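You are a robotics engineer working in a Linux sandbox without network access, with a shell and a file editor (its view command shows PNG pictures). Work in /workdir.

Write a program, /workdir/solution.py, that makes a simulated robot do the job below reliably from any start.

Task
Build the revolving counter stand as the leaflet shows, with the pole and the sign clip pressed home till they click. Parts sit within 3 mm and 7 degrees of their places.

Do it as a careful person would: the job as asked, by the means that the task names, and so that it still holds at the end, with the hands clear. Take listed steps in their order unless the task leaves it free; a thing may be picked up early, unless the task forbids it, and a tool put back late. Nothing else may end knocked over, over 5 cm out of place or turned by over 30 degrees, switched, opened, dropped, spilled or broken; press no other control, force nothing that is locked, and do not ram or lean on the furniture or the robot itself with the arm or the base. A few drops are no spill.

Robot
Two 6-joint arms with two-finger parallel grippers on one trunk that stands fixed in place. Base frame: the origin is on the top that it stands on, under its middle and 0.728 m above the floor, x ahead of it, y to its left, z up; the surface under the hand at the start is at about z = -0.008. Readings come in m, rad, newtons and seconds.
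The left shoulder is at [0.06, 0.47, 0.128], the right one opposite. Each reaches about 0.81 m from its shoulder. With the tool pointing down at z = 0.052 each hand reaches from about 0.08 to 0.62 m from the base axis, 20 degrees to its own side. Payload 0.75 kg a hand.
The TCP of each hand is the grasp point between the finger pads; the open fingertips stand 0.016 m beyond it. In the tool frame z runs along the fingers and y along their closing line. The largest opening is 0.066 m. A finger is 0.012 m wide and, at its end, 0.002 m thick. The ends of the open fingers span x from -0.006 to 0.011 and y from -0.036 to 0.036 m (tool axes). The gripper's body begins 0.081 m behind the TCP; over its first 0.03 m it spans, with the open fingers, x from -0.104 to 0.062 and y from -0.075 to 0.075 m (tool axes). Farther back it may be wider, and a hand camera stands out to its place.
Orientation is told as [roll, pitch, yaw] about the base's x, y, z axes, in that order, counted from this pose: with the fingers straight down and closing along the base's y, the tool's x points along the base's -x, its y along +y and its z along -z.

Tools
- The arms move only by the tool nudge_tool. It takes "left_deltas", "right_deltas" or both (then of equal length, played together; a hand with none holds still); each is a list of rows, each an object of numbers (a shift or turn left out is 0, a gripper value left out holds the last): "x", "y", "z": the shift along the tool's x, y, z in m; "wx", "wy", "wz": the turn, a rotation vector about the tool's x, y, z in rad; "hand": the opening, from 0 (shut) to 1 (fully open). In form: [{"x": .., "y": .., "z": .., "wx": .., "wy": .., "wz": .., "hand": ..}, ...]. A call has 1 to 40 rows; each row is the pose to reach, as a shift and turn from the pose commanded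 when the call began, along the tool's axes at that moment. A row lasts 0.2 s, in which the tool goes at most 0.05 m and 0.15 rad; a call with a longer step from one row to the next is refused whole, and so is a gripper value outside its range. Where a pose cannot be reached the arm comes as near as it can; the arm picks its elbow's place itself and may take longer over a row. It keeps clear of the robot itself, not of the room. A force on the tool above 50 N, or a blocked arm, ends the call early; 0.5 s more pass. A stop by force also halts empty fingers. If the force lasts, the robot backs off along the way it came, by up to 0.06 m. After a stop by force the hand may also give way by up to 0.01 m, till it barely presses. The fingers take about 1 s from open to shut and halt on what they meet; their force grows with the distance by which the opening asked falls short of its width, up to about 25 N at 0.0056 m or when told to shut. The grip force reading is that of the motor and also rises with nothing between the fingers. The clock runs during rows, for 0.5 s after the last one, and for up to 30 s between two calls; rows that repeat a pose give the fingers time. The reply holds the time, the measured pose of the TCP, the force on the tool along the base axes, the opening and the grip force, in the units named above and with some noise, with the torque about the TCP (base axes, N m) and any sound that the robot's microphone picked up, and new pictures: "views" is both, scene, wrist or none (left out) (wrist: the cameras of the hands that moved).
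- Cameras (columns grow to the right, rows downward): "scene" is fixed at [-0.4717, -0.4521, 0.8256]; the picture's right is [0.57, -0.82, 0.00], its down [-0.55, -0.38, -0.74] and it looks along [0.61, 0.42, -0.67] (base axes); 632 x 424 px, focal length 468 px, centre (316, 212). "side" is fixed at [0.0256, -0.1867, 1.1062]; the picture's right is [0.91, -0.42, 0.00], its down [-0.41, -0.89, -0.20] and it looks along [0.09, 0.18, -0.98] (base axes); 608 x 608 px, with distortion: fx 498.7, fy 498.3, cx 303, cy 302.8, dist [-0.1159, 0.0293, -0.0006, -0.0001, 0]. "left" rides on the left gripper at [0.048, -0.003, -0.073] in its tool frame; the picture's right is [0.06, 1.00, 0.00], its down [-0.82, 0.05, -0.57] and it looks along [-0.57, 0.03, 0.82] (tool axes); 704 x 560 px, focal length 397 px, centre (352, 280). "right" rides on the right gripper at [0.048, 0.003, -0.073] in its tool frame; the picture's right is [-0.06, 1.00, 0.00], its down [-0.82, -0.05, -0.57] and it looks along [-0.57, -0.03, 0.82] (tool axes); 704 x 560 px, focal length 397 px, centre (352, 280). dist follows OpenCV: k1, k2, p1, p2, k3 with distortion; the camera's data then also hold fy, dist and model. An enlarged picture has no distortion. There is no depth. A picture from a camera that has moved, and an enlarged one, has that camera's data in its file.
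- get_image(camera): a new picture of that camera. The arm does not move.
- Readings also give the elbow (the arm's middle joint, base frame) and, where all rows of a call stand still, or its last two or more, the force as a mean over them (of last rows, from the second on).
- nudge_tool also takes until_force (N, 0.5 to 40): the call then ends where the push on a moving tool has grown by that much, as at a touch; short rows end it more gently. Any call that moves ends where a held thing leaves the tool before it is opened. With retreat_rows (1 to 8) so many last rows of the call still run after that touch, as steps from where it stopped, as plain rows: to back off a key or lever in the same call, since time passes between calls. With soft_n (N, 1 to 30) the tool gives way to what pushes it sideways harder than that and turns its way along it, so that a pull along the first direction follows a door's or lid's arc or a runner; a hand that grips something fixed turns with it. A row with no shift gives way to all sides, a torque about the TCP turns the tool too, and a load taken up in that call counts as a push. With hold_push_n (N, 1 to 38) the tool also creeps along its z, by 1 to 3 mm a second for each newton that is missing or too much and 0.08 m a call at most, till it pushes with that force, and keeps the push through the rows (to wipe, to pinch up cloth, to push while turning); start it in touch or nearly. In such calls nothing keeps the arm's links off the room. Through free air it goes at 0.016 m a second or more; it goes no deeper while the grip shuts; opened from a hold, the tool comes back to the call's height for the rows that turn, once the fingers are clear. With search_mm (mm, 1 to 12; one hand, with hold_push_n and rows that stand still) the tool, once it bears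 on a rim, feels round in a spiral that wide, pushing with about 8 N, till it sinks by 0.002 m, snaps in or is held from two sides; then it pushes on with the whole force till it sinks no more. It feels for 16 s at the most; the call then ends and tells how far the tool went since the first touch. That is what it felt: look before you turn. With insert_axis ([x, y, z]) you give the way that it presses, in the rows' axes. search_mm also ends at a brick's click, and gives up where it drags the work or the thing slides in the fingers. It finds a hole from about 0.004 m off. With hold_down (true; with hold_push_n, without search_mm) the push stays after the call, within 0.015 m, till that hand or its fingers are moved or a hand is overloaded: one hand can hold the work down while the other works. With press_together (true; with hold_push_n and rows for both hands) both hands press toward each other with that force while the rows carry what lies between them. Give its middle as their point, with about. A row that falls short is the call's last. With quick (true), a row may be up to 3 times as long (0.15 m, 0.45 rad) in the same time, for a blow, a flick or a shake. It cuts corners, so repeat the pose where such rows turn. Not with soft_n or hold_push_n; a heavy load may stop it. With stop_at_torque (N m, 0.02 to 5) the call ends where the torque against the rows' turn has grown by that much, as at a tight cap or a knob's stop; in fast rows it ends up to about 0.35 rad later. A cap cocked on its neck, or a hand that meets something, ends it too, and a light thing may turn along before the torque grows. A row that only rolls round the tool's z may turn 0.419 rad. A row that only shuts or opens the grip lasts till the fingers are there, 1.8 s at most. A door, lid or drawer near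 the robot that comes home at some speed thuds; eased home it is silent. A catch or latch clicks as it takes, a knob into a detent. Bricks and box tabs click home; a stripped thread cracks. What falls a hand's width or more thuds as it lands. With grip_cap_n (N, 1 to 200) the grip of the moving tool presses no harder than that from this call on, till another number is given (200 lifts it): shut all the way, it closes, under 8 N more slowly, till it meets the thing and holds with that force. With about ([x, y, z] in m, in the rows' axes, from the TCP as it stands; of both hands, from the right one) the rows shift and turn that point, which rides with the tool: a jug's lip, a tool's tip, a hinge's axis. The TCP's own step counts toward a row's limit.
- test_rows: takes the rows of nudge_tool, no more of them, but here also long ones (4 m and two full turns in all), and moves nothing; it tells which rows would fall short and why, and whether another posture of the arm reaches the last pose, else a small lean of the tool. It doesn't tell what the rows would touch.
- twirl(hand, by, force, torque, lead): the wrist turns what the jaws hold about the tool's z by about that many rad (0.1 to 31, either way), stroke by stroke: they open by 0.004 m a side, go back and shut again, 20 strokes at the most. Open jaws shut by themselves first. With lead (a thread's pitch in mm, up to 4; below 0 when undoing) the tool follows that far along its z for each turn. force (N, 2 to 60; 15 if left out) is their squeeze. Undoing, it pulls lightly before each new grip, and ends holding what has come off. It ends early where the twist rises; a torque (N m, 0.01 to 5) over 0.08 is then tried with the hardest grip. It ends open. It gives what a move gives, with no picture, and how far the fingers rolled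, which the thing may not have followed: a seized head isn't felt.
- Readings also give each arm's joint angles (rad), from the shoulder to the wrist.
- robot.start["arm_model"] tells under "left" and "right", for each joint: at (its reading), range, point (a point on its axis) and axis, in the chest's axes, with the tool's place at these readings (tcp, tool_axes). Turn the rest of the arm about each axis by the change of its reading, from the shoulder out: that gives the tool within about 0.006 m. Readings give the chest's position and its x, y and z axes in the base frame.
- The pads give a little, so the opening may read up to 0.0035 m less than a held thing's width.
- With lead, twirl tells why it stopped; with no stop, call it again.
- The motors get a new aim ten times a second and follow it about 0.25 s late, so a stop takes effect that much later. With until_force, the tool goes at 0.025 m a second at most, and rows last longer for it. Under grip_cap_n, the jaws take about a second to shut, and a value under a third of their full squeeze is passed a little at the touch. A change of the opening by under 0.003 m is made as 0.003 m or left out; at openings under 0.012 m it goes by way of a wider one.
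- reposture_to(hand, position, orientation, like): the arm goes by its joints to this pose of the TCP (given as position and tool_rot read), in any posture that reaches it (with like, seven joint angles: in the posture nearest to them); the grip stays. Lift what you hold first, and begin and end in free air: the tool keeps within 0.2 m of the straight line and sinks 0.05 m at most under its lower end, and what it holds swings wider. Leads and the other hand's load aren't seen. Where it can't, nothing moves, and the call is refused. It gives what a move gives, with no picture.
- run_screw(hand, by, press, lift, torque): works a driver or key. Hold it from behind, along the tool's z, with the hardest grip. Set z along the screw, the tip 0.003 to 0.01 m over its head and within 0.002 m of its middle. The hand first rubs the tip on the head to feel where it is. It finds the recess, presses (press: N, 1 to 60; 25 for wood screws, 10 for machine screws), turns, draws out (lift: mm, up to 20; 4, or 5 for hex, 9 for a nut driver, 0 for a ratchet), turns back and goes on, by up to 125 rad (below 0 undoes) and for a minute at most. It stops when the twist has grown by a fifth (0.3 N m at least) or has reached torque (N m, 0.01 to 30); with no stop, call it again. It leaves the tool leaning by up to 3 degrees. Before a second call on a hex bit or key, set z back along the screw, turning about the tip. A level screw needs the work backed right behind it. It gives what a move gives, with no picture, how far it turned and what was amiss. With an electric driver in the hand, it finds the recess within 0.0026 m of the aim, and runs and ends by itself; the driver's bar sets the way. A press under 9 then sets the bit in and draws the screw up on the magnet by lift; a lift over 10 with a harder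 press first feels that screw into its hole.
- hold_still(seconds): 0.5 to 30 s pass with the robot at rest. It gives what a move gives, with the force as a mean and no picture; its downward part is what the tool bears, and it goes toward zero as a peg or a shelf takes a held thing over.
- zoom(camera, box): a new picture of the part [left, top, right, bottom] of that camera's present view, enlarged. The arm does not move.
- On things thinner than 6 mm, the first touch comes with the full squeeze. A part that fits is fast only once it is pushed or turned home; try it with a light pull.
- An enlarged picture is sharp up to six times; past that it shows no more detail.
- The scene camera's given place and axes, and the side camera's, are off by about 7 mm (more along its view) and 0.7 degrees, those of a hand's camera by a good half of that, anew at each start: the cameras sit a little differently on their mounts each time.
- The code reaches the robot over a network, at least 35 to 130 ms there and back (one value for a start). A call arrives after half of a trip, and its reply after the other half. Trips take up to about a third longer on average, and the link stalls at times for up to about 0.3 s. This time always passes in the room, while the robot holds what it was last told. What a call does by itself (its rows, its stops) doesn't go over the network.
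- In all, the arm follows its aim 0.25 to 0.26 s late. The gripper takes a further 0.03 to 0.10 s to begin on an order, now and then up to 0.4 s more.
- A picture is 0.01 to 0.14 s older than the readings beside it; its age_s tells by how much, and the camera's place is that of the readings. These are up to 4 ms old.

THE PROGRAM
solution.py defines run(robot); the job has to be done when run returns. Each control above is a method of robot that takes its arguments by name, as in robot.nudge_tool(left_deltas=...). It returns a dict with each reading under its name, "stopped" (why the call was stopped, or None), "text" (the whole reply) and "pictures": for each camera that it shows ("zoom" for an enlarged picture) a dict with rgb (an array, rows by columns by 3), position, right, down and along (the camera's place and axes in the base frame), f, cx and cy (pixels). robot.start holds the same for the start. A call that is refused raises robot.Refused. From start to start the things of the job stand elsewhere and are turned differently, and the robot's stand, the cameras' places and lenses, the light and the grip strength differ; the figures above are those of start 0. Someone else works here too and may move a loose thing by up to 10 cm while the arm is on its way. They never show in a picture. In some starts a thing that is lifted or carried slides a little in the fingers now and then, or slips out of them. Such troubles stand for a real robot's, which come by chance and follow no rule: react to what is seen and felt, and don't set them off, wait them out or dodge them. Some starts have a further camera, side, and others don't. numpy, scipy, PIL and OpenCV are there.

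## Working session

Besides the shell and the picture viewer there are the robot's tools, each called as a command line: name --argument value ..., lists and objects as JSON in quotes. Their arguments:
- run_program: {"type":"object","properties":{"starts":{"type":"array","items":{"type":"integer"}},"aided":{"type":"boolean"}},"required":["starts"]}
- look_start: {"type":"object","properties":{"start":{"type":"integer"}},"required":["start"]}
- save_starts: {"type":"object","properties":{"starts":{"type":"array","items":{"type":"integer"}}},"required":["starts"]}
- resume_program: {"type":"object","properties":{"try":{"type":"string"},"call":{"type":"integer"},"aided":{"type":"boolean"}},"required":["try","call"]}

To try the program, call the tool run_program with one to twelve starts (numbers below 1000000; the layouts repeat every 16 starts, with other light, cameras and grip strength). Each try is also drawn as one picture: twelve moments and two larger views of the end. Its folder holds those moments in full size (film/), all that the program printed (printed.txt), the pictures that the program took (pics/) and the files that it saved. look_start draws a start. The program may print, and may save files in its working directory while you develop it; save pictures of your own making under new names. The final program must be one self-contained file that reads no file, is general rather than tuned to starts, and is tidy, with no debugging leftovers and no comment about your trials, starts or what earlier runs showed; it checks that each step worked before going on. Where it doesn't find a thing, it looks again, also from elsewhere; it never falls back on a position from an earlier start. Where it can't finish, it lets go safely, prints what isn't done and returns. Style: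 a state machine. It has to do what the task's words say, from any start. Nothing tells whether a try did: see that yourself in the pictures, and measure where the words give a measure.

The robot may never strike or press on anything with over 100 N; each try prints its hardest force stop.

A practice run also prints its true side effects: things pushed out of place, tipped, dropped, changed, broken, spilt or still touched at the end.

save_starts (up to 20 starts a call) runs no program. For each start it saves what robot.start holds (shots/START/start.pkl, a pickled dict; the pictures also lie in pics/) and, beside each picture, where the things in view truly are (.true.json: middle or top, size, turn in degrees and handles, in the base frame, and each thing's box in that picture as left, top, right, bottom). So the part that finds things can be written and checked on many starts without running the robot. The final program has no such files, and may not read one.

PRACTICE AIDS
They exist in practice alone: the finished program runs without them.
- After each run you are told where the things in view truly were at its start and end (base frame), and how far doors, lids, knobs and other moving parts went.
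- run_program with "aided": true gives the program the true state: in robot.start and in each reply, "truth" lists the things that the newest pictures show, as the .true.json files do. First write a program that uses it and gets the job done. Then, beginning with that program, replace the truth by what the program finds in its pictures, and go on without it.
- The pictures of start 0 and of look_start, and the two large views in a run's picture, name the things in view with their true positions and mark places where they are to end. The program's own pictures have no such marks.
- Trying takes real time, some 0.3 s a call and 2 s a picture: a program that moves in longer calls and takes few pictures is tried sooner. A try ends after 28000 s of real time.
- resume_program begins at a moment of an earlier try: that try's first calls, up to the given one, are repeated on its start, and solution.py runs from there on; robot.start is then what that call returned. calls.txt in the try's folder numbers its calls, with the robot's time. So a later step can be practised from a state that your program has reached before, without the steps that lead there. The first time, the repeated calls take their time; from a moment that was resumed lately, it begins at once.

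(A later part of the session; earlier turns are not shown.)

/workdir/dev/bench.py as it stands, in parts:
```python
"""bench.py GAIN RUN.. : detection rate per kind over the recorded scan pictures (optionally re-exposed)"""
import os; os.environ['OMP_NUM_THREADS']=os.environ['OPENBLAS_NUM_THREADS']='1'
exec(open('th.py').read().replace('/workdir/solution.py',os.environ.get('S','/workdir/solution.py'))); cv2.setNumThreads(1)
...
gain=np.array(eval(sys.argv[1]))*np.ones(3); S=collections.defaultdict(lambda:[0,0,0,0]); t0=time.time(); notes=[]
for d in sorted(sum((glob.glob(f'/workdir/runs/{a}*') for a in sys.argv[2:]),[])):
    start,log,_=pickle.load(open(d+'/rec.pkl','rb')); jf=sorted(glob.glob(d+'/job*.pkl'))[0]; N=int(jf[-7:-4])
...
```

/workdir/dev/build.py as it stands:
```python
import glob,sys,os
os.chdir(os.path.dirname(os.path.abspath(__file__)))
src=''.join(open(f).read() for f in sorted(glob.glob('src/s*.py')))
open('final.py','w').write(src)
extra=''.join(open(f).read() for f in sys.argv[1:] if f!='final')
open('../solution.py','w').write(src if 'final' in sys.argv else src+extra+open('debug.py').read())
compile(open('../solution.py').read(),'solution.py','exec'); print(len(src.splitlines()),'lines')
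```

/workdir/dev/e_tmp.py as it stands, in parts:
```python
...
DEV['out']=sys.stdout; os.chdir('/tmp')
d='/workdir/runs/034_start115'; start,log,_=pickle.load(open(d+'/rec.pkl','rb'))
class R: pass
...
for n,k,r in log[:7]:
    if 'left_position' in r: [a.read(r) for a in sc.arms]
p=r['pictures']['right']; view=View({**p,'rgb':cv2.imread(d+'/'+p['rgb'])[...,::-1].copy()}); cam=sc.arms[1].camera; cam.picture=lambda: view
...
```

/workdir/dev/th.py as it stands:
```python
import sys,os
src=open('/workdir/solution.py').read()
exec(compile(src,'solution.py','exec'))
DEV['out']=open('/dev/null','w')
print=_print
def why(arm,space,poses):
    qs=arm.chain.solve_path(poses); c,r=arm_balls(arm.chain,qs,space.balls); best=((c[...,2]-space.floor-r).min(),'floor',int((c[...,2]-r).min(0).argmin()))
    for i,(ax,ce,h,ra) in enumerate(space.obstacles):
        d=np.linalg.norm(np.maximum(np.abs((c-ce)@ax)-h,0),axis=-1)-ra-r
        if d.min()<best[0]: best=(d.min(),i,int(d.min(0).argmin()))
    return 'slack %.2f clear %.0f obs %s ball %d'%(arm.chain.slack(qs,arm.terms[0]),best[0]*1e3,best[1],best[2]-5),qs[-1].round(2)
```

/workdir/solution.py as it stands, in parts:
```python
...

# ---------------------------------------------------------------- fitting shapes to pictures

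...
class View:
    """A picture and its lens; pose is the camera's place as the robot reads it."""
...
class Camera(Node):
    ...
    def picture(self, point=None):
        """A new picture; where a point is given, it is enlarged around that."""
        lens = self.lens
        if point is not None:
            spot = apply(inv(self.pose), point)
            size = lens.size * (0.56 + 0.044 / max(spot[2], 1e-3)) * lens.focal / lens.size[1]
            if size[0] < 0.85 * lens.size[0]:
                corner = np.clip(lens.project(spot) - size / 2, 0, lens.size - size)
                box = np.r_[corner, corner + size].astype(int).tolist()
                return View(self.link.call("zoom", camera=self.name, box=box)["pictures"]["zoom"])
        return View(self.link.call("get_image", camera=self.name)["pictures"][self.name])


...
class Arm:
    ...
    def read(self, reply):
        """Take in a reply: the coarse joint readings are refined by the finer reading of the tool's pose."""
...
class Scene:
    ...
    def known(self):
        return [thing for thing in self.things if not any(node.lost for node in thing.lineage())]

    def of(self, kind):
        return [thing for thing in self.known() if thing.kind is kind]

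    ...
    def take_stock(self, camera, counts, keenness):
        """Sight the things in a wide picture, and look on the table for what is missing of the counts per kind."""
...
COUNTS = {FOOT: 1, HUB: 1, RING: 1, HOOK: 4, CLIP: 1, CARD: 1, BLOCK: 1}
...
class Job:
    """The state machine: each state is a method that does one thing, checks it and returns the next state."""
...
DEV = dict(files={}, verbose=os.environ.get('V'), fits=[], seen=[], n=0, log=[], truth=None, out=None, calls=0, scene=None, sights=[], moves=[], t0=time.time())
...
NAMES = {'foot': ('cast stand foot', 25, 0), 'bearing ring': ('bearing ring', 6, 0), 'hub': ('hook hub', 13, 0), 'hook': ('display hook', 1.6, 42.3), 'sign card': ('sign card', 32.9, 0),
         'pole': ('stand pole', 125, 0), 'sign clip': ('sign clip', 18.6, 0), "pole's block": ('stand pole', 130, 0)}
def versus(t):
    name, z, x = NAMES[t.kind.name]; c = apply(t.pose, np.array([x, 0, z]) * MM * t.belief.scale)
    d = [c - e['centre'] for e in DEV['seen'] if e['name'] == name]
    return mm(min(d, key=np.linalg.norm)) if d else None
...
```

View /workdir/dev/m.png

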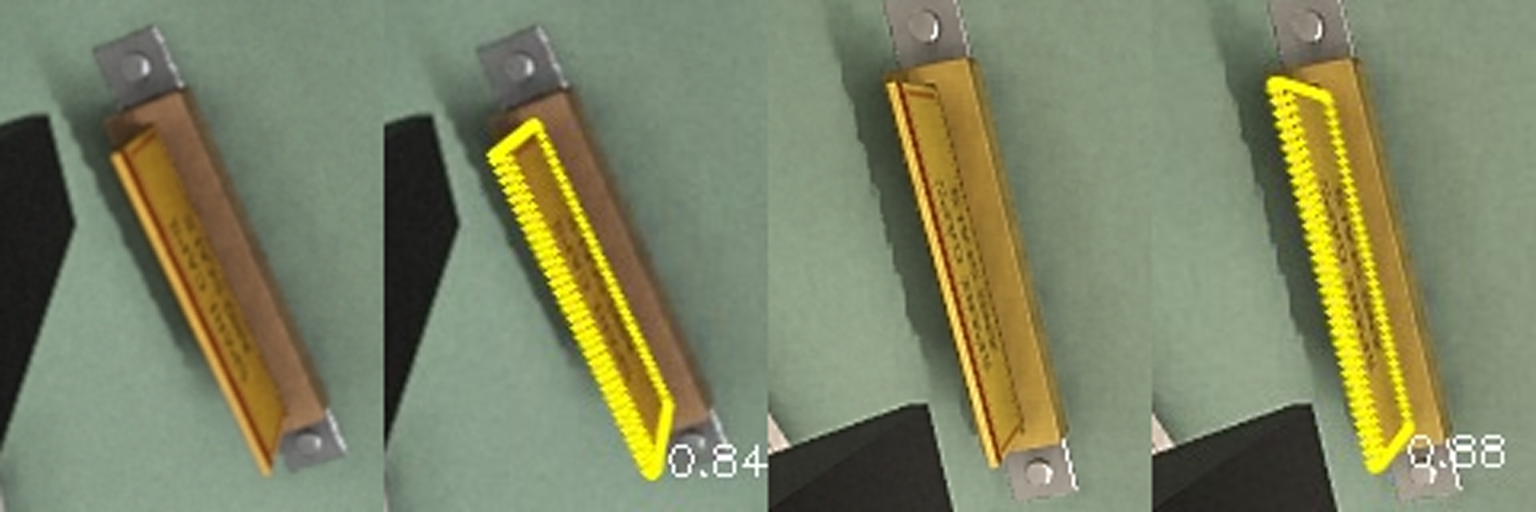

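```bash
cd /workdir/dev; cat > rs.py <<'E'
"""rs.py RUN..: replay the first scan's pictures; prints the errors against the truth"""
import os; os.environ['OMP_NUM_THREADS']=os.environ['OPENBLAS_NUM_THREADS']='1'
exec(open('th.py').read().replace('/workdir/solution.py',os.environ.get('S','/workdir/solution.py'))); cv2.setNumThreads(1)
import glob,io,re
os.makedirs('/tmp/rs%d'%os.getpid()); os.chdir('/tmp/rs%d'%os.getpid())
for d in sorted(sum((glob.glob(f'/workdir/runs/{a}*') for a in sys.argv[1:]),[])):
    start,log,_=pickle.load(open(d+'/rec.pkl','rb')); DEV['out']=io.StringIO(); DEV['n']=0
    class R: pass
    R.start=start; job=Job(R); sc=job.scene; DEV['seen']=start['truth']
    for n,k,r in log[:26]:
        if 'left_position' in r: [a.read(r) for a in sc.arms]
        if n=='get_image':
            p=r['pictures'][k['camera']]; view=View({**p,'rgb':cv2.imread(d+'/'+p['rgb'])[...,::-1].copy()}); cam=sc.arms[k['camera']=='right'].camera; cam.picture=lambda: view
            sc.take_stock(cam,COUNTS,1)
    s=[e for e in start['truth'] if e['name']=='stand pole'][0]['size'][2]/0.25; L=DEV['out'].getvalue()
    offs=np.array([versus(t) for t in sc.known() if versus(t) is not None])
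    print(d[-3:],'missing',[k.name for k,c in COUNTS.items() if len(sc.of(k))<c],'scale %+.3f'%(sc.belief.scale-s),'maxoff',np.abs(offs).max(0),'card',re.findall(r'sign card +share (\S+) n +\d+ surprise (\S+)',L)[:3],flush=True)
E
(python3 rs.py 034_start11[2-9] > /tmp/a.txt 2>&1 & S=/tmp/old_solution.py python3 rs.py 034_start11[2-9] > /tmp/b.txt 2>&1; wait); cat /tmp/a.txt /tmp/b.txt | tr -d "'"
```

```text
112 missing [] scale -0.004 maxoff [4.7 2.3 5.9] card [(0.97, 1.3), (0.99, 2.9)]
113 missing [] scale -0.011 maxoff [6.3 6.1 8. ] card [(0.87, 3.4), (0.87, 1.6)]
114 missing [] scale -0.003 maxoff [7.5 3.9 7.8] card [(0.90, 1.9), (0.91, 1.6), (0.84, 1.7)]
115 missing [] scale -0.022 maxoff [11.   4.   3.5] card [(0.84, 3.8), (0.88, 2.5), (0.92, 2.1)]
116 missing [] scale -0.011 maxoff [8.2 4.4 7.6] card [(0.91, 3.0), (0.96, 1.0)]
117 missing [] scale -0.012 maxoff [7.9 3.  5.6] card [(0.95, 1.5), (0.99, 2.0)]
118 missing [] scale -0.004 maxoff [9.2 3.9 7.2] card [(0.99, 2.3), (0.99, 1.0)]
119 missing [] scale -0.008 maxoff [2.7 2.6 6.8] card [(0.97, 2.8), (0.87, 1.2), (0.90, 2.8)]
112 missing [] scale -0.008 maxoff [4.8 3.4 3.9] card [(0.89, 3.2), (0.98, 0.9)]
113 missing [] scale -0.009 maxoff [2.8 4.6 4.8] card [(0.85, 3.5), (0.89, 2.0)]
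114 missing [] scale -0.003 maxoff [7.4 3.9 7.8] card [(0.91, 2.1), (0.91, 1.6), (0.84, 1.8)]
115 missing [] scale -0.020 maxoff [10.9  2.8  5.3] card [(0.83, 3.8), (0.92, 2.3), (0.91, 1.9)]
116 missing [] scale -0.016 maxoff [9.6 6.6 7. ] card [(0.90, 3.5), (0.95, 0.8)]
117 missing [hook] scale -0.009 maxoff [7.8 2.6 4.7] card [(0.95, 1.9), (0.94, 1.5), (0.97, 1.0)]
118 missing [] scale -0.008 maxoff [10.7  6.   8. ] card [(0.99, 2.4), (0.99, 1.0)]
119 missing [] scale -0.008 maxoff [2.6 2.6 6.7] card [(0.84, 3.2), (0.87, 1.2), (0.89, 2.5)]
```

```bash
cd /workdir/dev && ls && python3 build.py && wc -l ../solution.py src/*.py && awk 'length>120{print FILENAME": "FNR}' src/*.py; ls /workdir/runs | tail -20; df -h /workdir | tail -1
```

```text
__pycache__
a1.py
a2.py
a3.py
a4.py
a5.py
a6.py
ab.py
base0.py
bench.py
build.py
c1.py
c2.py
cal2_tail.py
cal_left.pkl
cardall.py
cardtilt.py
clr.py
col.py
col2.py
debug.py
dims.py
ds.py
e1.py
e10.py
e11.py
e12.py
e2.py
e3.py
e4.py
e5.py
e7.py
e8.py
e9.py
e_tmp.py
ed.py
end.py
f1.py
f2.py
f3.py
f4.py
f5.py
fault_tail.py
final.py
flip_tail.py
g1.py
g2.py
g3.py
h1.py
h2.py
h3.py
hb.py
hk.py
hook_tail.py
k1.py
kin.py
lg.sh
m.png
m2.png
mont.py
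pk.py
plan.py
pr.py
rall.sh
replay.py
rg.py
rp
rs.py
rscan.sh
sc.py
sc2.py
scan.py
sheet.py
sheet_scene.png
sheet_side.png
sing_tail.py
sl.py
sm.py
src
src_ctx10_0
src_ctx10_1
src_ctx4_0
src_ctx5_0
src_ctx6_0
src_ctx6_1
src_ctx7_0
src_ctx8_0
src_ctx9_0
src_ctx9_1
stock.py
stock2.py
stock3.py
t1.py
t2.py
t3.py
t4.py
t5.py
t6.py
t7.py
tail1.py
th.py
v001.jpg
v002.jpg
v003.jpg
v004.jpg
v005.jpg
v006.jpg
v007.jpg
v008.jpg
v009.jpg
v010.jpg
v011.jpg
v012.jpg
v013.jpg
v014.jpg
v015.jpg
v016.jpg
v017.jpg
v018.jpg
v019.jpg
v020.jpg
v021.jpg
v022.jpg
v023.jpg
v024.jpg
v025.jpg
v026.jpg
v027.jpg
v028.jpg
v029.jpg
v030.jpg
v031.jpg
v032.jpg
v033.jpg
v034.jpg
v035.jpg
v036.jpg
v037.jpg
v038.jpg
v039.jpg
v040.jpg
v041.jpg
v042.jpg
v043.jpg
v044.jpg
v045.jpg
v046.jpg
v047.jpg
v048.jpg
v049.jpg
v050.jpg
v051.jpg
v052.jpg
v053.jpg
v054.jpg
v055.jpg
v056.jpg
v057.jpg
v058.jpg
v059.jpg
v060.jpg
v061.jpg
v062.jpg
v063.jpg
v064.jpg
v065.jpg
v066.jpg
v067.jpg
v068.jpg
v069.jpg
v070.jpg
v071.jpg
v072.jpg
v073.jpg
v074.jpg
v075.jpg
v076.jpg
v077.jpg
v078.jpg
v079.jpg
v080.jpg
v081.jpg
v082.jpg
v083.jpg
v084.jpg
v085.jpg
v086.jpg
v087.jpg
v088.jpg
v089.jpg
v090.jpg
v091.jpg
v092.jpg
v093.jpg
v094.jpg
why4.py
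why5.py
2198 lines
  2360 ../solution.py
   113 src/s00_head.py
   128 src/s10_shape.py
   160 src/s20_parts.py
   203 src/s30_vision.py
    88 src/s40_chain.py
   136 src/s50_belief.py
   242 src/s55_arm.py
    82 src/s60_plan.py
   363 src/s65_scene.py
    77 src/s68_grips.py
   606 src/s70_job.py
  4558 total
030_start106
030_start111
031_start104
032_start105
033_start110
034_start112
034_start113
034_start114
034_start115
034_start116
034_start117
034_start118
034_start119
034_start120
034_start121
034_start122
034_start123
035_start2
035_start5
035_start9
/dev/vda        252G   16G   66G  20% /
```

```bash
cd /workdir/dev && cat src/s00_head.py src/s10_shape.py src/s20_parts.py
```

```text
"""Build the revolving counter stand: pole, bearing ring, hub, four hooks, sign clip and sign card."""

from collections import namedtuple
from itertools import product

import cv2
import numpy as np
from scipy.spatial.transform import Rotation

MM = 0.001
DEG = np.pi / 180
EX, EY, EZ = np.eye(3)
TOOL_DOWN = np.diag([-1.0, 1.0, -1.0])


# ---------------------------------------------------------------- geometry

def unit(v):
    return v / (np.linalg.norm(v, axis=-1, keepdims=True) + 1e-12)


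def rot(vector):
    return cv2.Rodrigues(np.asarray(vector, float))[0]


def rotvec(matrix):
    return Rotation.from_matrix(matrix).as_rotvec()


def frame(rotation=None, position=(0, 0, 0)):
    pose = np.eye(4)
    if rotation is not None:
        pose[:3, :3] = rotation
    pose[:3, 3] = position
    return pose


def upright(position, yaw=0.0):
    return frame(rot(EZ * yaw), position)


def inv(pose):
    return frame(pose[:3, :3].T, -pose[:3, :3].T @ pose[:3, 3])


def apply(pose, points):
    return np.asarray(points) @ pose[:3, :3].T + pose[:3, 3]


def shifted(pose, shift):
    return frame(pose[:3, :3], pose[:3, 3] + shift)


def sized(pose, scale):
    return frame(pose[:3, :3], pose[:3, 3] * scale)


def stepped(pose, step):
    """The pose shifted by step[:3] and turned about its own origin by step[3:], both in the parent's axes."""
    return frame(rot(step[3:6]) @ pose[:3, :3], pose[:3, 3] + step[:3])


def gap(pose, origin):
    """The step that takes origin to pose."""
    return np.r_[pose[:3, 3] - origin[:3, 3], rotvec(pose[:3, :3] @ origin[:3, :3].T)]


def wrap(angle, period=2 * np.pi):
    return (angle + period / 2) % period - period / 2


def heading(vector):
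    return float(np.arctan2(vector[1], vector[0]))


def flat(angle):
    return np.array([np.cos(angle), np.sin(angle), 0.0])


def angle_between(a, b):
    return float(np.arctan2(np.linalg.norm(np.cross(a, b)), np.dot(a, b)))


def turn_onto(a, b):
    """The smallest rotation that takes direction a to direction b."""
    return rot(unit(np.cross(a, b)) * angle_between(a, b))


def tool_axes(azimuth, tilt):
    """Fingers closing level, pointing down and leaning by tilt toward the azimuth."""
    return rot(EZ * azimuth) @ rot(-EY * tilt) @ TOOL_DOWN


def spread(shift, turn):
    """A covariance of a step from its standard deviations in millimetres and degrees."""
    return np.diag(np.r_[np.ones(3) * shift * MM, np.ones(3) * turn * DEG] ** 2)


def turned_spread(cov, rotation):
    both = np.kron(np.eye(2), rotation)
    return both @ cov @ both.T


def carried_spread(cov, offset):
    """The covariance of the step at an offset from the point that it is given for."""
    lever = np.eye(6)
    lever[:3, 3:] = np.cross(np.eye(3), offset).T
    return lever @ cov @ lever.T


def gauge(axes, shift, turn):
    """The matrix that measures a step in units of tolerances, given in millimetres and degrees along the axes."""
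    return np.kron(np.eye(2), axes.T) / np.r_[np.ones(3) * shift * MM, np.ones(3) * turn * DEG][:, None]


# ---------------------------------------------------------------- shapes as edge models

PLAIN, RED, WHITE, DARK, YELLOW, WOOD, METAL = range(7)


class Shape:
    """Sampled edges with rounded corners, and the convex solids that can hide them. Built in millimetres."""

    def __init__(self):
        self.samples = np.zeros((0, 16))
        self.solids, self.screens = [], []

    def add(self, centres, tangent, first, second, radius, side, colour, weight):
        block = np.zeros((len(centres), 16))
        block[:, 0:3], block[:, 3:6], block[:, 6:9], block[:, 9:12] = centres * MM, tangent, first, second
        block[:, 12:] = radius * MM, side, colour, weight
        self.samples = np.vstack([self.samples, block])

    @staticmethod
    def stations(a, b, pitch):
        a, b = np.array(a, float), np.array(b, float)
        count = max(2, int(np.linalg.norm(b - a) / pitch))
        return a + np.outer((np.arange(count) + 0.5) / count, b - a), unit(b - a)

    def edge(self, a, b, first, second, fillet, colour, pitch=2.0, weight=1.0):
        """A straight edge between two faces with the given outward normals."""
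        centres, tangent = self.stations(a, b, pitch)
        centres = centres - fillet * (first + second) / (1 + first @ second)
        self.add(centres, tangent, first, second, fillet, 0, colour, weight)

    def circle(self, radius, z, first, second, fillet, colour, count=36, weight=1.0):
        """A round edge about z between two faces whose normals are given as (outward, upward)."""
        angle = (np.arange(count) + 0.5) * 2 * np.pi / count
        out = np.c_[np.cos(angle), np.sin(angle), np.zeros(count)]
        first, second = unit(out * first[0] + EZ * first[1]), unit(out * second[0] + EZ * second[1])
        centres = out * radius + EZ * z - fillet * (first + second) / (1 + first[0] @ second[0])
        self.add(centres, np.cross(EZ, out), first, second, fillet, 0, colour, weight)

    def rod(self, a, b, radius, colour, pitch=2.0, weight=1.0):
        centres, tangent = self.stations(a, b, pitch)
        for side in (-1, 1):
            self.add(centres, tangent, 0, 0, radius, side, colour, weight)
        self.prism(a, b, radius)

    def prism(self, a, b, radius):
        a, b = np.array(a, float), np.array(b, float)
        axis = unit(b - a)
        across = unit(np.cross(axis, [0.3, 0.9, 0.1]))
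        normals = np.array([rot(axis * k * np.pi / 6) @ across for k in range(12)])
        offsets = np.r_[normals @ a + radius * 0.96 - 0.15, axis @ b - 0.25, -axis @ a - 0.25]
        self.solids.append((np.vstack([normals, axis, -axis]), offsets * MM))

    def block(self, low, high, inset=0.0):
        self.solids.append((np.vstack([np.eye(3), -np.eye(3)]), (np.r_[high, -np.array(low, float)] - inset) * MM))

    def box(self, low, high, fillet, colour, pitch=2.0, skip=(), weight=1.0):
        """A box; skip names faces, as (axis, sign), whose edges do not show."""
        bounds = {-1: np.array(low, float), 1: np.array(high, float)}
        for k in range(3):
            i, j = (k + 1) % 3, (k + 2) % 3
            for si in (-1, 1):
                for sj in (-1, 1):
                    if (i, si) in skip or (j, sj) in skip:
                        continue
                    a = np.zeros(3)
                    a[i], a[j] = bounds[si][i], bounds[sj][j]
                    b = a.copy()
                    a[k], b[k] = low[k] + fillet, high[k] - fillet
                    if b[k] - a[k] > 2.0:
                        self.edge(a, b, np.eye(3)[i] * si, np.eye(3)[j] * sj, fillet, colour, pitch, weight)
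        self.block(low, high, 0.2 + 0.35 * fillet)

    def mouth(self, low, high, z, fillet, colour, pitch=2.0):
        """The rim of a rectangular hole in a face that looks up."""
        (x0, y0), (x1, y1) = low, high
        for a, b, inward in (((x0, y0 + 1), (x0, y1 - 1), EX), ((x1, y0 + 1), (x1, y1 - 1), -EX),
                             ((x0 + 1, y0), (x1 - 1, y0), EY), ((x0 + 1, y1), (x1 - 1, y1), -EY)):
            self.edge((*a, z), (*b, z), EZ, inward, fillet, colour, pitch)

    def join(self, other, pose=np.eye(4)):
        """Add another shape at a pose whose position is in metres at nominal size."""
        block = other.samples.copy()
        block[:, 0:3] = apply(pose, block[:, 0:3])
        for k in (3, 6, 9):
            block[:, k:k + 3] = block[:, k:k + 3] @ pose[:3, :3].T
        self.samples = np.vstack([self.samples, block])
        self.solids += moved_solids(other.solids, pose)
        return self

    def outline(self, eye):
        """Points, tangents and outward normals of the edges seen from eye, which are on, and which are rims."""
        s = self.samples
        centre, tangent, first, second, radius, side = s[:, :3], s[:, 3:6], s[:, 6:9], s[:, 9:12], s[:, 12], s[:, 13]
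        ray = centre - eye
        square = ray - tangent * np.sum(ray * tangent, 1, keepdims=True)
        sine = np.minimum(radius / (np.linalg.norm(square, axis=1) + 1e-9), 0.9)[:, None]
        square = unit(square)
        across = np.cross(tangent, square)
        sign = np.where(side != 0, side, np.sign(np.sum(across * (first + second), 1)))[:, None]
        grazing = sign * across * np.sqrt(1 - sine ** 2) - sine * square
        facing = np.c_[-np.sum(first * square, 1), -np.sum(second * square, 1)]
        rim = (side != 0) | (facing.min(1) < 0.08)
        on = ((side != 0) | (facing.max(1) > 0.02)) & (np.abs(np.sum(unit(ray) * tangent, 1)) < 0.985)
        normal = np.where(rim[:, None], grazing, unit(first + second))
        return centre + normal * radius[:, None], tangent, normal, on, rim


def moved_solids(solids, pose, scale=1.0):
    result = []
    for normals, offsets in solids:
        normals = normals @ pose[:3, :3].T
        result.append((normals, offsets * scale + normals @ pose[:3, 3]))
    return result


def hidden(points, eye, solids):
    """Which points have one of the convex solids between them and the eye."""
    result = np.zeros(len(points), bool)
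    for normals, offsets in solids:
        room = offsets - points @ normals.T
        rate = (eye - points) @ normals.T
        reach = room / np.where(np.abs(rate) < 1e-12, 1e-12, rate)
        enter = np.where(rate < 0, reach, 0).max(1)
        leave = np.where(rate >= 0, reach, 1).min(1)
        result |= np.maximum(enter, 0) < np.minimum(leave, 1)
    return result


# ---------------------------------------------------------------- the parts, in millimetres at nominal size

UP, DOWN, OUT, IN = (0, 1), (0, -1), (1, 0), (-1, 0)
BOSS_TOP, SPIGOT, SHOULDER, POLE_TOP = 50.0, 32.0, 170.0, 250.0
RING_HEIGHT, HUB_HEIGHT, HUB_REACH, POCKET, TANG = 12.0, 26.0, 28.5, 21.2, 17.8
CLIP_BORE, SLOT_FLOOR, CLIP_TOP = 16.0, 22.4, 37.2
CARD_HEIGHT, STRIPE = 66.0, 58.0


def foot_shape():
    shape = Shape()
    shape.circle(85, 11, (0.2, 1), OUT, 2, DARK, 72)
    shape.circle(85, 0, DOWN, OUT, 0, DARK, 72)
    shape.prism((0, 0, 0), (0, 0, 11), 85)
    shape.circle(8.6, BOSS_TOP, UP, IN, 0, PLAIN, 48)
    shape.circle(17.2, BOSS_TOP, UP, OUT, 1.2, PLAIN, 36, 0.6)
    shape.circle(17.3, 28, OUT, (0.3, 1), 0, PLAIN, 36, 0.4)
    shape.rod((0, 0, 28), (0, 0, BOSS_TOP), 17.2, PLAIN)
    return shape


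def pole_shape():
    shape = Shape()
    shape.rod((0, 0, 2.5), (0, 0, SPIGOT), 8, METAL)
    shape.rod((0, 0, SPIGOT), (0, 0, SHOULDER), 10, PLAIN, 5, 0.5)
    shape.rod((0, 0, SHOULDER), (0, 0, POLE_TOP - 2.5), 7, PLAIN, 3, 0.7)
    shape.circle(8, 2.2, (1, -0.8), OUT, 0, METAL, 36)
    shape.circle(10, SPIGOT, DOWN, OUT, 0, METAL, 36, 0.5)
    shape.circle(10, SHOULDER, UP, OUT, 0, PLAIN, 36)
    shape.circle(5.2, POLE_TOP, UP, (1, 0.6), 0, PLAIN, 36)
    return shape


def ring_shape():
    shape = Shape()
    shape.circle(16, RING_HEIGHT, UP, OUT, 0, WHITE)
    shape.circle(16, 0, DOWN, OUT, 0, WHITE)
    shape.circle(7.45, RING_HEIGHT, UP, IN, 0, WHITE, 24)
    shape.rod((0, 0, 0), (0, 0, RING_HEIGHT), 16, WHITE)
    return shape


def pockets_shape():
    shape, pocket = Shape(), Shape()
    pocket.mouth((16.8, -7.43), (25.55, 7.43), HUB_HEIGHT, 0.75, RED)
    for k in range(4):
        shape.join(pocket, upright((0, 0, 0), k * np.pi / 2))
    return shape


def hub_shape():
    shape, wing = pockets_shape(), Shape()
    shape.circle(7.45, HUB_HEIGHT, UP, IN, 0, RED, 24)
    shape.circle(7.45, 0, DOWN, IN, 0, RED, 24)
    shape.prism((0, 0, 0), (0, 0, HUB_HEIGHT), 15)
    wing.box((12, -10.4, 0), (HUB_REACH, 10.4, HUB_HEIGHT), 0.75, RED, skip=[(0, -1)])
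    for k in range(4):
        shape.join(wing, upright((0, 0, 0), k * np.pi / 2))
    return shape


def hook_shape():
    shape, cap = Shape(), Shape()
    bend, tip = np.array([79, 0, 9.4]), np.array([90.2, 0, 19.4])
    shape.box((-7.05, -9, 0), (7.05, 9, 18), 1.5, DARK)
    shape.box((-3.95, -6.95, -TANG), (3.95, 6.95, 0), 0.9, DARK, skip=[(2, 1)])
    shape.rod((8, 0, 9.4), bend - 2 * EX, 2.22, WHITE, 3)
    shape.rod(bend + 2 * unit(tip - bend), tip, 2.22, WHITE, 1.5)
    cap.circle(2.22, 0, UP, OUT, 0, WHITE, 12)
    return shape.join(cap, frame(turn_onto(EZ, tip - bend), tip * MM))


def clip_shape():
    shape = Shape()
    shape.circle(12.42, 20.3, UP, OUT, 1.5, RED)
    shape.circle(12.42, 0, DOWN, OUT, 0, RED)
    shape.circle(8.3, 0, DOWN, (-1, -1), 0, RED)
    shape.rod((0, 0, 0), (0, 0, 20.3), 12.42, RED)
    shape.box((-22, -5.5, 19.6), (22, 5.5, CLIP_TOP), 0.8, RED, skip=[(2, 1)])
    shape.solids.pop()
    shape.block((-22, -5.5, 19.6), (22, 5.5, SLOT_FLOOR), 0.45)
    for low, high in ((1.52, 5.5), (-5.5, -1.52)):
        cheek = Shape()
        cheek.box((-22, low, SLOT_FLOOR), (22, high, CLIP_TOP), 0.8, RED, skip=[(2, -1)])
        cheek.samples = cheek.samples[(np.abs(cheek.samples[:, 5]) < 0.5) | (np.abs(cheek.samples[:, 1]) < 3.5 * MM)]
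        shape.join(cheek)
    return shape


def card_shape():
    shape = Shape()
    shape.box((-55, -1.26, 0), (55, 1.26, CARD_HEIGHT), 0.1, YELLOW, 3)
    shape.samples[shape.samples[:, 2] > STRIPE * MM, 14] = PLAIN
    for side in (-1, 1):
        shape.edge((-53, side * 1.26, STRIPE), (53, side * 1.26, STRIPE), EY * side, EY * side, 0, PLAIN, 3)
        for z, face in ((0, -EZ), (CARD_HEIGHT, EZ)):
            shape.edge((side * 55, -0.6, z), (side * 55, 0.6, z), EX * side, face, 0, YELLOW, 0.4, 0.7)
    return shape


def block_shape():
    shape = Shape()
    shape.box((-24, -24, 0), (24, 24, 35), 0.8, WOOD)
    return shape


def finger_shape(opening):
    """The edges of both fingers that the hand's own camera sees against the room, and the fingers' bulk."""
    shape = Shape()
    for side in (-1, 1):
        inner = opening / MM / 2 + 0.15

        def corner(near, outer, back):
            return np.array([8.38 + 0.205 * back if near else -1.52 - 0.352 * back,
                             side * (inner + (1.84 + 0.425 * back if outer else 0.095 * back)), 16 - back])

        faces = np.array([[0, -side, -0.095], [0, side, 0.425], [1, 0, 0.205], [-1, 0, 0.352], [0, 0, 1]])
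        inward, outward, near, far, _ = unit(faces)
        shape.edge(corner(1, 1, 0.5), corner(1, 1, 30), near, outward, 0, DARK, 1)
        shape.edge(corner(0, 0, 0.5), corner(0, 0, 40), far, inward, 0, DARK, 1.5)
        shape.edge(corner(0, 0, 0), corner(1, 0, 0), EZ, inward, 0, DARK, 0.7)
        shape.screens.append((faces, (np.sum(faces * [corner(0, 0, 0), corner(0, 1, 0), corner(1, 0, 0),
                                                      corner(0, 0, 0), corner(0, 0, 0)], 1) + 0.8) * MM))
        carrier = Shape()
        carrier.block((-25, min(side * (inner + 9), side * (inner + 75)), -90),
                      (19, max(side * (inner + 9), side * (inner + 75)), -38))
        carrier.block((-104, min(0, side * 75), -200), (62, max(0, side * 75), -84))
        shape.screens += carrier.solids
    return shape


class Kind:
    """What is known of one sort of thing.

    paint, mark: the colour to look for, and the point in the middle of that colour
    period: the turn about its z after which it looks the same, 0 for any turn
    bulk: rounded boxes that enclose it, as (centre, half sizes, radius)
    """

    def __init__(self, name, shape, paint, mark, period, bulk):
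        self.name, self.shape, self.paint, self.mark, self.period = name, shape, paint, np.array(mark) * MM, period
        self.bulk = [(np.array(centre) * MM, np.array(half) * MM, radius * MM) for centre, half, radius in bulk]
        self.size = np.linalg.norm(np.ptp(shape.samples[:, :3], axis=0))


FOOT = Kind("foot", foot_shape(), DARK, (0, 0, 18), 0,
            [((0, 0, 0), (72, 30, 0), 14), ((0, 0, 0), (30, 72, 0), 14), ((0, 0, 0), (55, 55, 0), 14),
             ((0, 0, 12), (25, 25, 0), 14), ((0, 0, 30), (0, 0, 8), 19)])
POLE = Kind("pole", pole_shape(), PLAIN, (0, 0, 125), 0, [((0, 0, 125), (0, 0, 116), 10)])
RING = Kind("bearing ring", ring_shape(), WHITE, (0, 0, 9), 0, [((0, 0, 6), (9, 9, 0), 7)])
HUB = Kind("hub", hub_shape(), RED, (0, 0, 18), np.pi / 2,
           [((0, 0, 13), (25, 7, 9), 4), ((0, 0, 13), (7, 25, 9), 4)])
HOOK = Kind("hook", hook_shape(), WHITE, (49, 0, 10), 2 * np.pi,
            [((0, 0, 0), (3, 5, 14), 4), ((43, 0, 9.4), (36, 0, 0), 3), ((85, 0, 15), (3, 0, 3), 4)])
CLIP = Kind("sign clip", clip_shape(), RED, (0, 0, 24), np.pi,
            [((0, 0, 10), (5, 5, 3), 8), ((0, 0, 28), (18, 1, 5), 5)])
CARD = Kind("sign card", card_shape(), YELLOW, (0, 0, 36), np.pi, [((0, 0, 33), (53, 0, 31), 3)])
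BLOCK = Kind("pole's block", block_shape(), WOOD, (0, 0, 27), np.pi / 2, [((0, 0, 17), (23, 23, 17), 2)])
```

```bash
cd /workdir/dev && sed -n 1,330p src/s70_job.py
```

```text
# ---------------------------------------------------------------- the job

COUNTS = {FOOT: 1, HUB: 1, RING: 1, HOOK: 4, CLIP: 1, CARD: 1, BLOCK: 1}
STEPS = (POLE, RING, HUB, HOOK, HOOK, HOOK, HOOK, CLIP, CARD)
OVERVIEWS = ((0.21, 75, 0, -14), (0.27, 80, 0, 0), (0.29, 55, -55, 0), (0.30, 60, 85, 0), (0.33, 75, 0, 16))
FURTHER_VIEWS = ((0.23, 95, 0, -24), (0.23, 45, 0, -24), (0.34, 90, -40, -8), (0.36, 62, 0, -14), (0.26, 30, 40, -5),
                 (0.36, 75, 60, -10), (0.40, 72, -70, 0))
ROUGH = gauge(np.eye(3), 1.2, 1.5)
PUSH_RADIUS = 75.0
PATIENCE = 10
SEARCHES = 7
DETOUR = 9.0


def cheapest(options):
    return min(options, key=lambda option: option[0])


class Job:
    """The state machine: each state is a method that does one thing, checks it and returns the next state."""

    def __init__(self, robot):
        self.link = Link(robot)
        self.scene, self.random = Scene(self.link), np.random.default_rng(2)
        self.fitted, self.views, self.tried, self.setbacks, self.searches = [], [], [], 0, 0
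        self.arm = self.part = self.method = self.grip = self.base = self.berth = None
        self.origin = self.clear = self.offset = self.cameras = self.unchecked = self.pushed = None

    def run(self):
        state = self.rise
        while state:
            try:
                state = state()
            except (Setback, np.linalg.LinAlgError) as setback:
                print("Setback:", setback)
                self.setbacks += 1
                state = (self.recover if self.setbacks < PATIENCE else
                         self.give_up if self.setbacks < PATIENCE + 3 else None)
        undone = [kind.name for kind in STEPS[len(self.fitted):]]
        print("Not fitted: " + ", ".join(undone) if undone else "The stand is built.")

    @property
    def scale(self):
        return self.scene.belief.scale

    # moving about

    def go(self, arm, tool, opening=None):
        space = self.scene.space(arm, max(arm.opening, opening or 0))
        arm.travel(space.route(arm.posture, arm.reach([tool])[0], self.random), opening)

    def overview(self, arm, radius, bearing, swing, tilt):
        """A tool pose high over the table; the angles count in degrees toward the robot's middle."""
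        inward = -np.sign(arm.chain.shoulder[1]) * DEG
        position = arm.chain.shoulder * [1, 1, 0] + radius * flat(bearing * inward) + EZ * (UNSEEN_HEIGHT + 0.055)
        return frame(tool_axes((bearing + swing) * inward, tilt * DEG), position)

    def park(self, arm):
        tool = self.overview(arm, 0.2, 50, 0, 0)
        if np.abs(gap(tool, arm.pose) * [4, 4, 4, 1, 1, 1]).max() > 0.15:
            self.go(arm, tool, None if arm.held else FULL_OPENING)

    def hovering(self, tool):
        """Where the hand looks from before it goes to a grip, and where it withdraws to."""
        return shifted(tool, tool[:3, :3] @ self.method.hover + EZ * 0.012)

    # planning

    def awkwardness(self, arm, space, poses, margin=0.0):
        """A cost of going through tool poses; endless where one is out of reach or too near to something."""
        postures = arm.chain.solve_path(poses)
        slack = arm.chain.slack(postures, arm.terms[0])
        clearance = space.clearance(postures).min() - margin if slack > 0.02 else -1
        if clearance < 0:
            return np.inf
        return 0.3 * (postures[0][3] ** 2 + postures[0][5] ** 2) + 0.25 / slack + 0.01 / (clearance + 0.003)

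    def detour(self):
        """What it costs to set the part down on the way and grip it anew."""
        return DETOUR if self.part.kind in (RING, HUB, CLIP) else np.inf

    def grips(self, arm):
        """All grips on the part, cheapest first, with what it costs to put it in so or else to set it down between."""
        options = []
        for grip in self.method.grips(self.scale):
            placing = min(self.choose_seat(arm, inv(grip.pose), grip.opening)[0], self.detour())
            for turn in symmetries(self.part.kind):
                pose = upright((0, 0, 0), turn) @ grip.pose
                failures = sum(np.allclose(pose[:3, :3], other.pose[:3, :3], atol=0.1) for other in self.tried)
                options.append((grip.cost + failures + placing, grip._replace(pose=pose)))
        return sorted(options, key=lambda option: option[0])

    def choose_grip(self, arm, grips, pose):
        """The cost and the least awkward of the grips on the part at a pose."""
        skip, best = self.part.lineage() + (self.fitted if self.part.parent is self.base else []), (np.inf, None)
        for cost, grip in grips:
            if cost < best[0]:
                tool, space = pose @ grip.pose, self.scene.space(arm, grip.opening, skip, 0.015)
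                cost += self.awkwardness(arm, space, [self.hovering(tool), tool], -0.0015 * self.setbacks)
                best = cheapest([best, (cost, grip)])
        return best

    def choose_spot(self):
        """The cost and the berth of a free spot on the table from which the held part can be gripped anew."""
        scene, arm, part = self.scene, self.arm, self.part
        space, spots = scene.space(arm, self.grip.opening, sink=0.025), []
        for _, lie in product(range(500), [ORIGIN] + ON_END * (part.kind is HUB)):
            x, y, yaw = self.random.uniform([0.02, -0.3, -np.pi], [0.34, 0.3, np.pi])
            pose = scene.table.pose @ upright((x, y, 0), yaw) @ sized(lie, self.scale)
            tool = pose @ inv(part.local)
            cost = self.awkwardness(arm, space, [shifted(tool, EZ * 0.04), tool, self.hovering(tool)], 0.01)
            if cost < np.inf:
                spots.append((cost + DETOUR * (lie is not ORIGIN), pose))
        grips = [(each, self.grips(each)) for each in scene.arms]
        options = [(cost + min(self.choose_grip(*choice, pose)[0] for choice in grips), scene.resting(pose, part.kind))
                   for cost, pose in spots[:80]]
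        return cheapest(options + [(np.inf, None)])

    def facing(self, arm):
        """The heading from the stand to an arm."""
        return heading(arm.chain.shoulder - self.base.pose[:3, 3])

    def hooks(self):
        return [thing for thing in self.fitted if thing.kind is HOOK]

    def free_pockets(self):
        taken = [heading(hook.local[:3, 0]) for hook in self.hooks()]
        return [turn for turn in symmetries(HUB) if all(abs(wrap(turn - other)) > 0.7 for other in taken)]

    def hub_turn(self):
        """The least turn of the hub that makes a free pocket face the arm; forward where that is as good."""
        yaw = heading(self.base.pose[:3, 0])
        return min((wrap(self.facing(self.arm) - yaw - turn) for turn in self.free_pockets()),
                   key=lambda angle: abs(angle - 0.5))

    def choose_seat(self, arm, local, opening):
        """The cost and berth of the best seat for the part, held so; hub and clip are lined up for what follows."""
        scene, kind, base = self.scene, self.part.kind, self.base.pose
        if local[2, 2] > 0:
            return np.inf, None
        turns = self.free_pockets() if kind is HOOK else symmetries(kind)
        if kind in (HUB, CLIP):
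            line = self.facing(scene.arms[1])
            if kind is CLIP:
                line += wrap(heading(scene.of(HUB)[0].pose[:3, 0]) - line, HUB.period)
            turns = turns + line - heading(base[:3, 0])
        space, options = scene.space(arm, opening, self.base.lineage() + self.fitted + [self.part]), []
        slack = self.method.play / 9 + spread(0, (0, 0, 3 if kind is HUB else 0))
        for turn in turns:
            seat = upright((0, 0, 0), turn) @ upright(self.method.seat * self.scale)
            tool = base @ seat @ inv(local)
            path = [shifted(tool, EZ * (self.travel() + 0.03)), tool, self.hovering(tool)]
            options.append((self.awkwardness(arm, space, path), Berth(self.base, seat, self.method.play, slack)))
        return cheapest(options)

    def pushing(self, hook, tilt):
        """Tool poses in which the shut fingers come down behind a fitted hook, push the hub round by it and rise."""
        angle, start, radius = self.hub_turn(), heading(hook.pose[:3, 0]), PUSH_RADIUS * MM * self.scale
        behind, axes = np.sign(angle) / radius, tool_axes(self.facing(self.arm) + np.pi, tilt)
        bearings = np.linspace(start - 0.024 * behind, start + angle - 0.01 * behind, 3 + int(abs(angle) / 0.11))
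        path = [(bearings[0], 0.06)] + [(bearing, 0) for bearing in bearings]
        path += [(bearings[-1] - 0.008 * behind, back) for back in (0.003, 0.02, 0.04, 0.06)]
        centre = apply(self.base.pose, EZ * HUB_HEIGHT * MM * self.scale) - axes @ FINGERTIP
        return [frame(axes, centre + radius * flat(bearing) - back * axes[:, 2]) for bearing, back in path]

    def stand_by(self):
        """Bring the free hand to where its camera sees the held part and its seat from the side."""
        arm, target = self.scene.other(self.arm), self.mouth() + EZ * 0.015
        coming = self.arm.reach([self.aim(0)[0], self.hovering(self.aim(0)[0])], self.arm.posture)
        space, options = self.scene.space(arm, FULL_OPENING, coming=coming), []
        for bearing in np.arange(0, 360, 12) * DEG:
            aside = abs(flat(bearing) @ self.arm.pose[:3, 1])
            for slope, distance in product(np.array([20, 35, 50]) * DEG, (0.21, 0.26, 0.32) if aside > 0.55 else ()):
                axes = tool_axes(bearing, 65 * DEG - slope)
                eye = target - distance * (flat(bearing) * np.cos(slope) - EZ * np.sin(slope))
                tool = frame(axes, eye - axes @ arm.camera.local[:3, 3])
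                options.append((self.awkwardness(arm, space, [tool], 0.03) + 8 * distance + slope - 2 * aside, tool))
        cost, tool = cheapest(options)
        self.cameras = [self.arm.camera]
        if cost < np.inf:
            self.go(arm, tool, FULL_OPENING)
            self.cameras.append(arm.camera)

    # the held part and its seat

    def tip(self):
        """Where the part's leading point is."""
        return apply(self.part.pose, self.method.tip * self.scale)

    def travel(self):
        return self.method.travel * self.scale

    def place(self):
        """The pose in which the part is to be let go."""
        return self.berth.parent.pose @ self.berth.local

    def mouth(self):
        """Where the part's leading point enters its base."""
        return apply(self.place(), self.method.tip * self.scale + EZ * self.travel())

    def height(self):
        """How high the part's leading point stands over its place."""
        return (self.tip() - apply(self.place(), self.method.tip * self.scale)) @ self.berth.parent.pose[:3, 2]

    def aim(self, height):
        """The tool pose that holds the part so high over its place, the part's tip on the tool, and the tolerances."""
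        place = shifted(self.place(), self.berth.parent.pose[:3, 2] * height)
        return (place @ upright(self.offset) @ inv(self.part.local),
                apply(self.part.local, self.method.tip * self.scale),
                gauge(place[:3, :3], self.method.shift, self.method.turn))

    def hold(self):
        """Take the part to ride with the tool, squared and centred by the fingers."""
        arm, part, pivot = self.arm, self.part, self.grip.pivot
        local = inv(arm.pose) @ part.pose
        normal = local[:3, :3] @ self.grip.pose[:3, 1]
        if part.kind.period == 0:
            normal = unit(EY - local[:3, 2] * local[1, 2])
        local = frame(turn_onto(normal, EY), pivot) @ shifted(local, -pivot)
        local[1, 3] -= apply(local @ self.grip.pose, pivot)[1]
        lever, free = local[:3, 3] - pivot, np.diag([1, 0, 1, 0, 1, 0])
        doubt = free @ carried_spread(self.scene.belief.doubt(part, arm), -lever) @ free
        part.attach(arm, local, carried_spread(doubt + spread((0.7, 0.2, 0.7), (0.4, 0.6, 0.5)), lever),
                    carried_spread(spread((1, 0.1, 1), (0.3, 2, 0.3)), lever))
        arm.held = part

    def sight_part(self, views):
        """Look for the held part, also as it would lie had it slid or turned between the fingers.

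        The hand's own camera sees the card edge on; with no other view, the fingers tell whether it is there.
        """
        part, pivot = self.part, self.grip.pivot
        if part.kind is CARD and len(views) == 1:
            return self.scene.sight(views, part, stirs=(0,), least=0.4) or self.holding()
        if part.kind is POLE:
            slides, turns = [part.local[:3, 2] * slide for slide in range(14, -72, -14)], (0,)
        else:
            ways = [rot(EY * k * np.pi / 3) @ EZ for k in range(6)]
            lengths, turns = (15, 30) if part.kind is CARD else (15,), (0, 24, -24, 48, -48)
            slides = [np.zeros(3)] + [way * length for length in lengths for way in ways]
        poses = [frame(rot(EY * turn * DEG), pivot + slide * MM) @ shifted(part.local, -pivot)
                 for slide, turn in product(slides, turns)]
        return self.scene.sight(views, part, elsewhere=poses)

    def holding(self):
        return self.arm.opening > 0.25 * self.grip.width

    def mind_part(self, helpers=()):
        """Check that the part is still held, with the hand's camera and any that help it."""
        name = self.part.kind.name
        if not self.holding():
            raise Setback(f"the {name} has left the fingers")
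        if not self.sight_part([(camera, camera.picture()) for camera in (self.arm.camera, *helpers)]):
            raise Setback(f"the {name} is not seen in the hand")

    def close_ups(self):
        return [(camera, camera.picture(self.mouth())) for camera in self.cameras]

    def sight_stand(self, views, stirs=(0, 1, 3)):
        """Sight what of the stand is near the mouth, from the top down; tells whether any of it was seen."""
        near = [thing for thing in self.fitted[::-1] if thing.kind is not HOOK
                and np.linalg.norm(apply(thing.pose, thing.kind.mark) - self.mouth()) < 0.09]
        seen = False
        for thing in near if self.base in near else near + [self.base]:
            seen |= self.scene.sight(views, thing, (0,) if seen else stirs, 0.5 if thing is self.base else 0.65)
        return seen

    def watch(self):
        """Look at the held part and at its base together, with each camera that stands by."""
        part, base = self.part, self.base
        part.loosen(0.1)
        for node in base.lineage():
            node.loosen(0.15)
        views = self.close_ups()
        if not (self.sight_stand(views)
                or self.sight_stand([(camera, camera.picture()) for camera in self.cameras], (1, 3, 8))):
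            base.lineage()[-1].lost = True
            raise Setback(f"the {base.kind.name} is not where it was")
        if not (self.holding() and self.sight_part(views)):
            self.mind_part(self.cameras[1:])

    def probe(self, attempt, height):
        """Line the part up at a height over its place; later attempts lie on a widening spiral."""
        self.offset = self.method.probe * np.sqrt(max(attempt - 1, 0)) * flat(1.6 + 2.4 * attempt + self.setbacks)
        self.arm.settle(*self.aim(height))

    def descend(self, height):
        """Lower the part in small steps that press lightly at most; tells whether it got down to the height."""
        stalls = 0
        while self.height() > height and stalls < 3:
            before = self.height()
            self.arm.nudge(*self.aim(max(before - 0.004, height - 0.0015)), push=2.5 * stalls, free=False)
            stalls = stalls + 1 if before - self.height() < 0.0012 else 0
        return self.height() <= height

    def look_at_part(self):
        """Look at the part from near by, before it is gripped; only then is it plain which way up the hub is."""
        scene, part, camera = self.scene, self.part, self.arm.camera
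        view = camera.picture()
        if not [scene.sight([(camera, view)], thing) for thing in part.lineage()[::-1]][-1]:
            part.lost = True
            raise Setback(f"the {part.kind.name} is not where it was")
        if part.kind is HUB and part.pose[2, 2] > 0.9 and not scene.shows(camera, view, part, pockets_shape()):
            part.attach(*scene.resting(part.pose @ sized(UPSIDE_DOWN, self.scale), HUB))
            raise Setback("the hub lies upside down")

    # the states: looking over the table

    def rise(self):
        for arm in self.scene.arms:
            raised = arm.posture
            while arm.chain.pose(raised)[2, 3] < UNSEEN_HEIGHT + 0.055:
                raised[1] -= 0.02
            arm.travel([raised])
        self.views = [(arm, view) for arm in self.scene.arms[::-1] for view in OVERVIEWS]
        return self.scan

    def scan(self):
        scene = self.scene
        arm, view = self.views.pop(0)
        self.park(scene.other(arm))
        self.go(arm, self.overview(arm, *view), FULL_OPENING)
        scene.take_stock(arm.camera, COUNTS, max(self.searches, 1))
        if scene.leaflet and not self.missing():
            self.views = []
        return self.choose

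    def missing(self):
```

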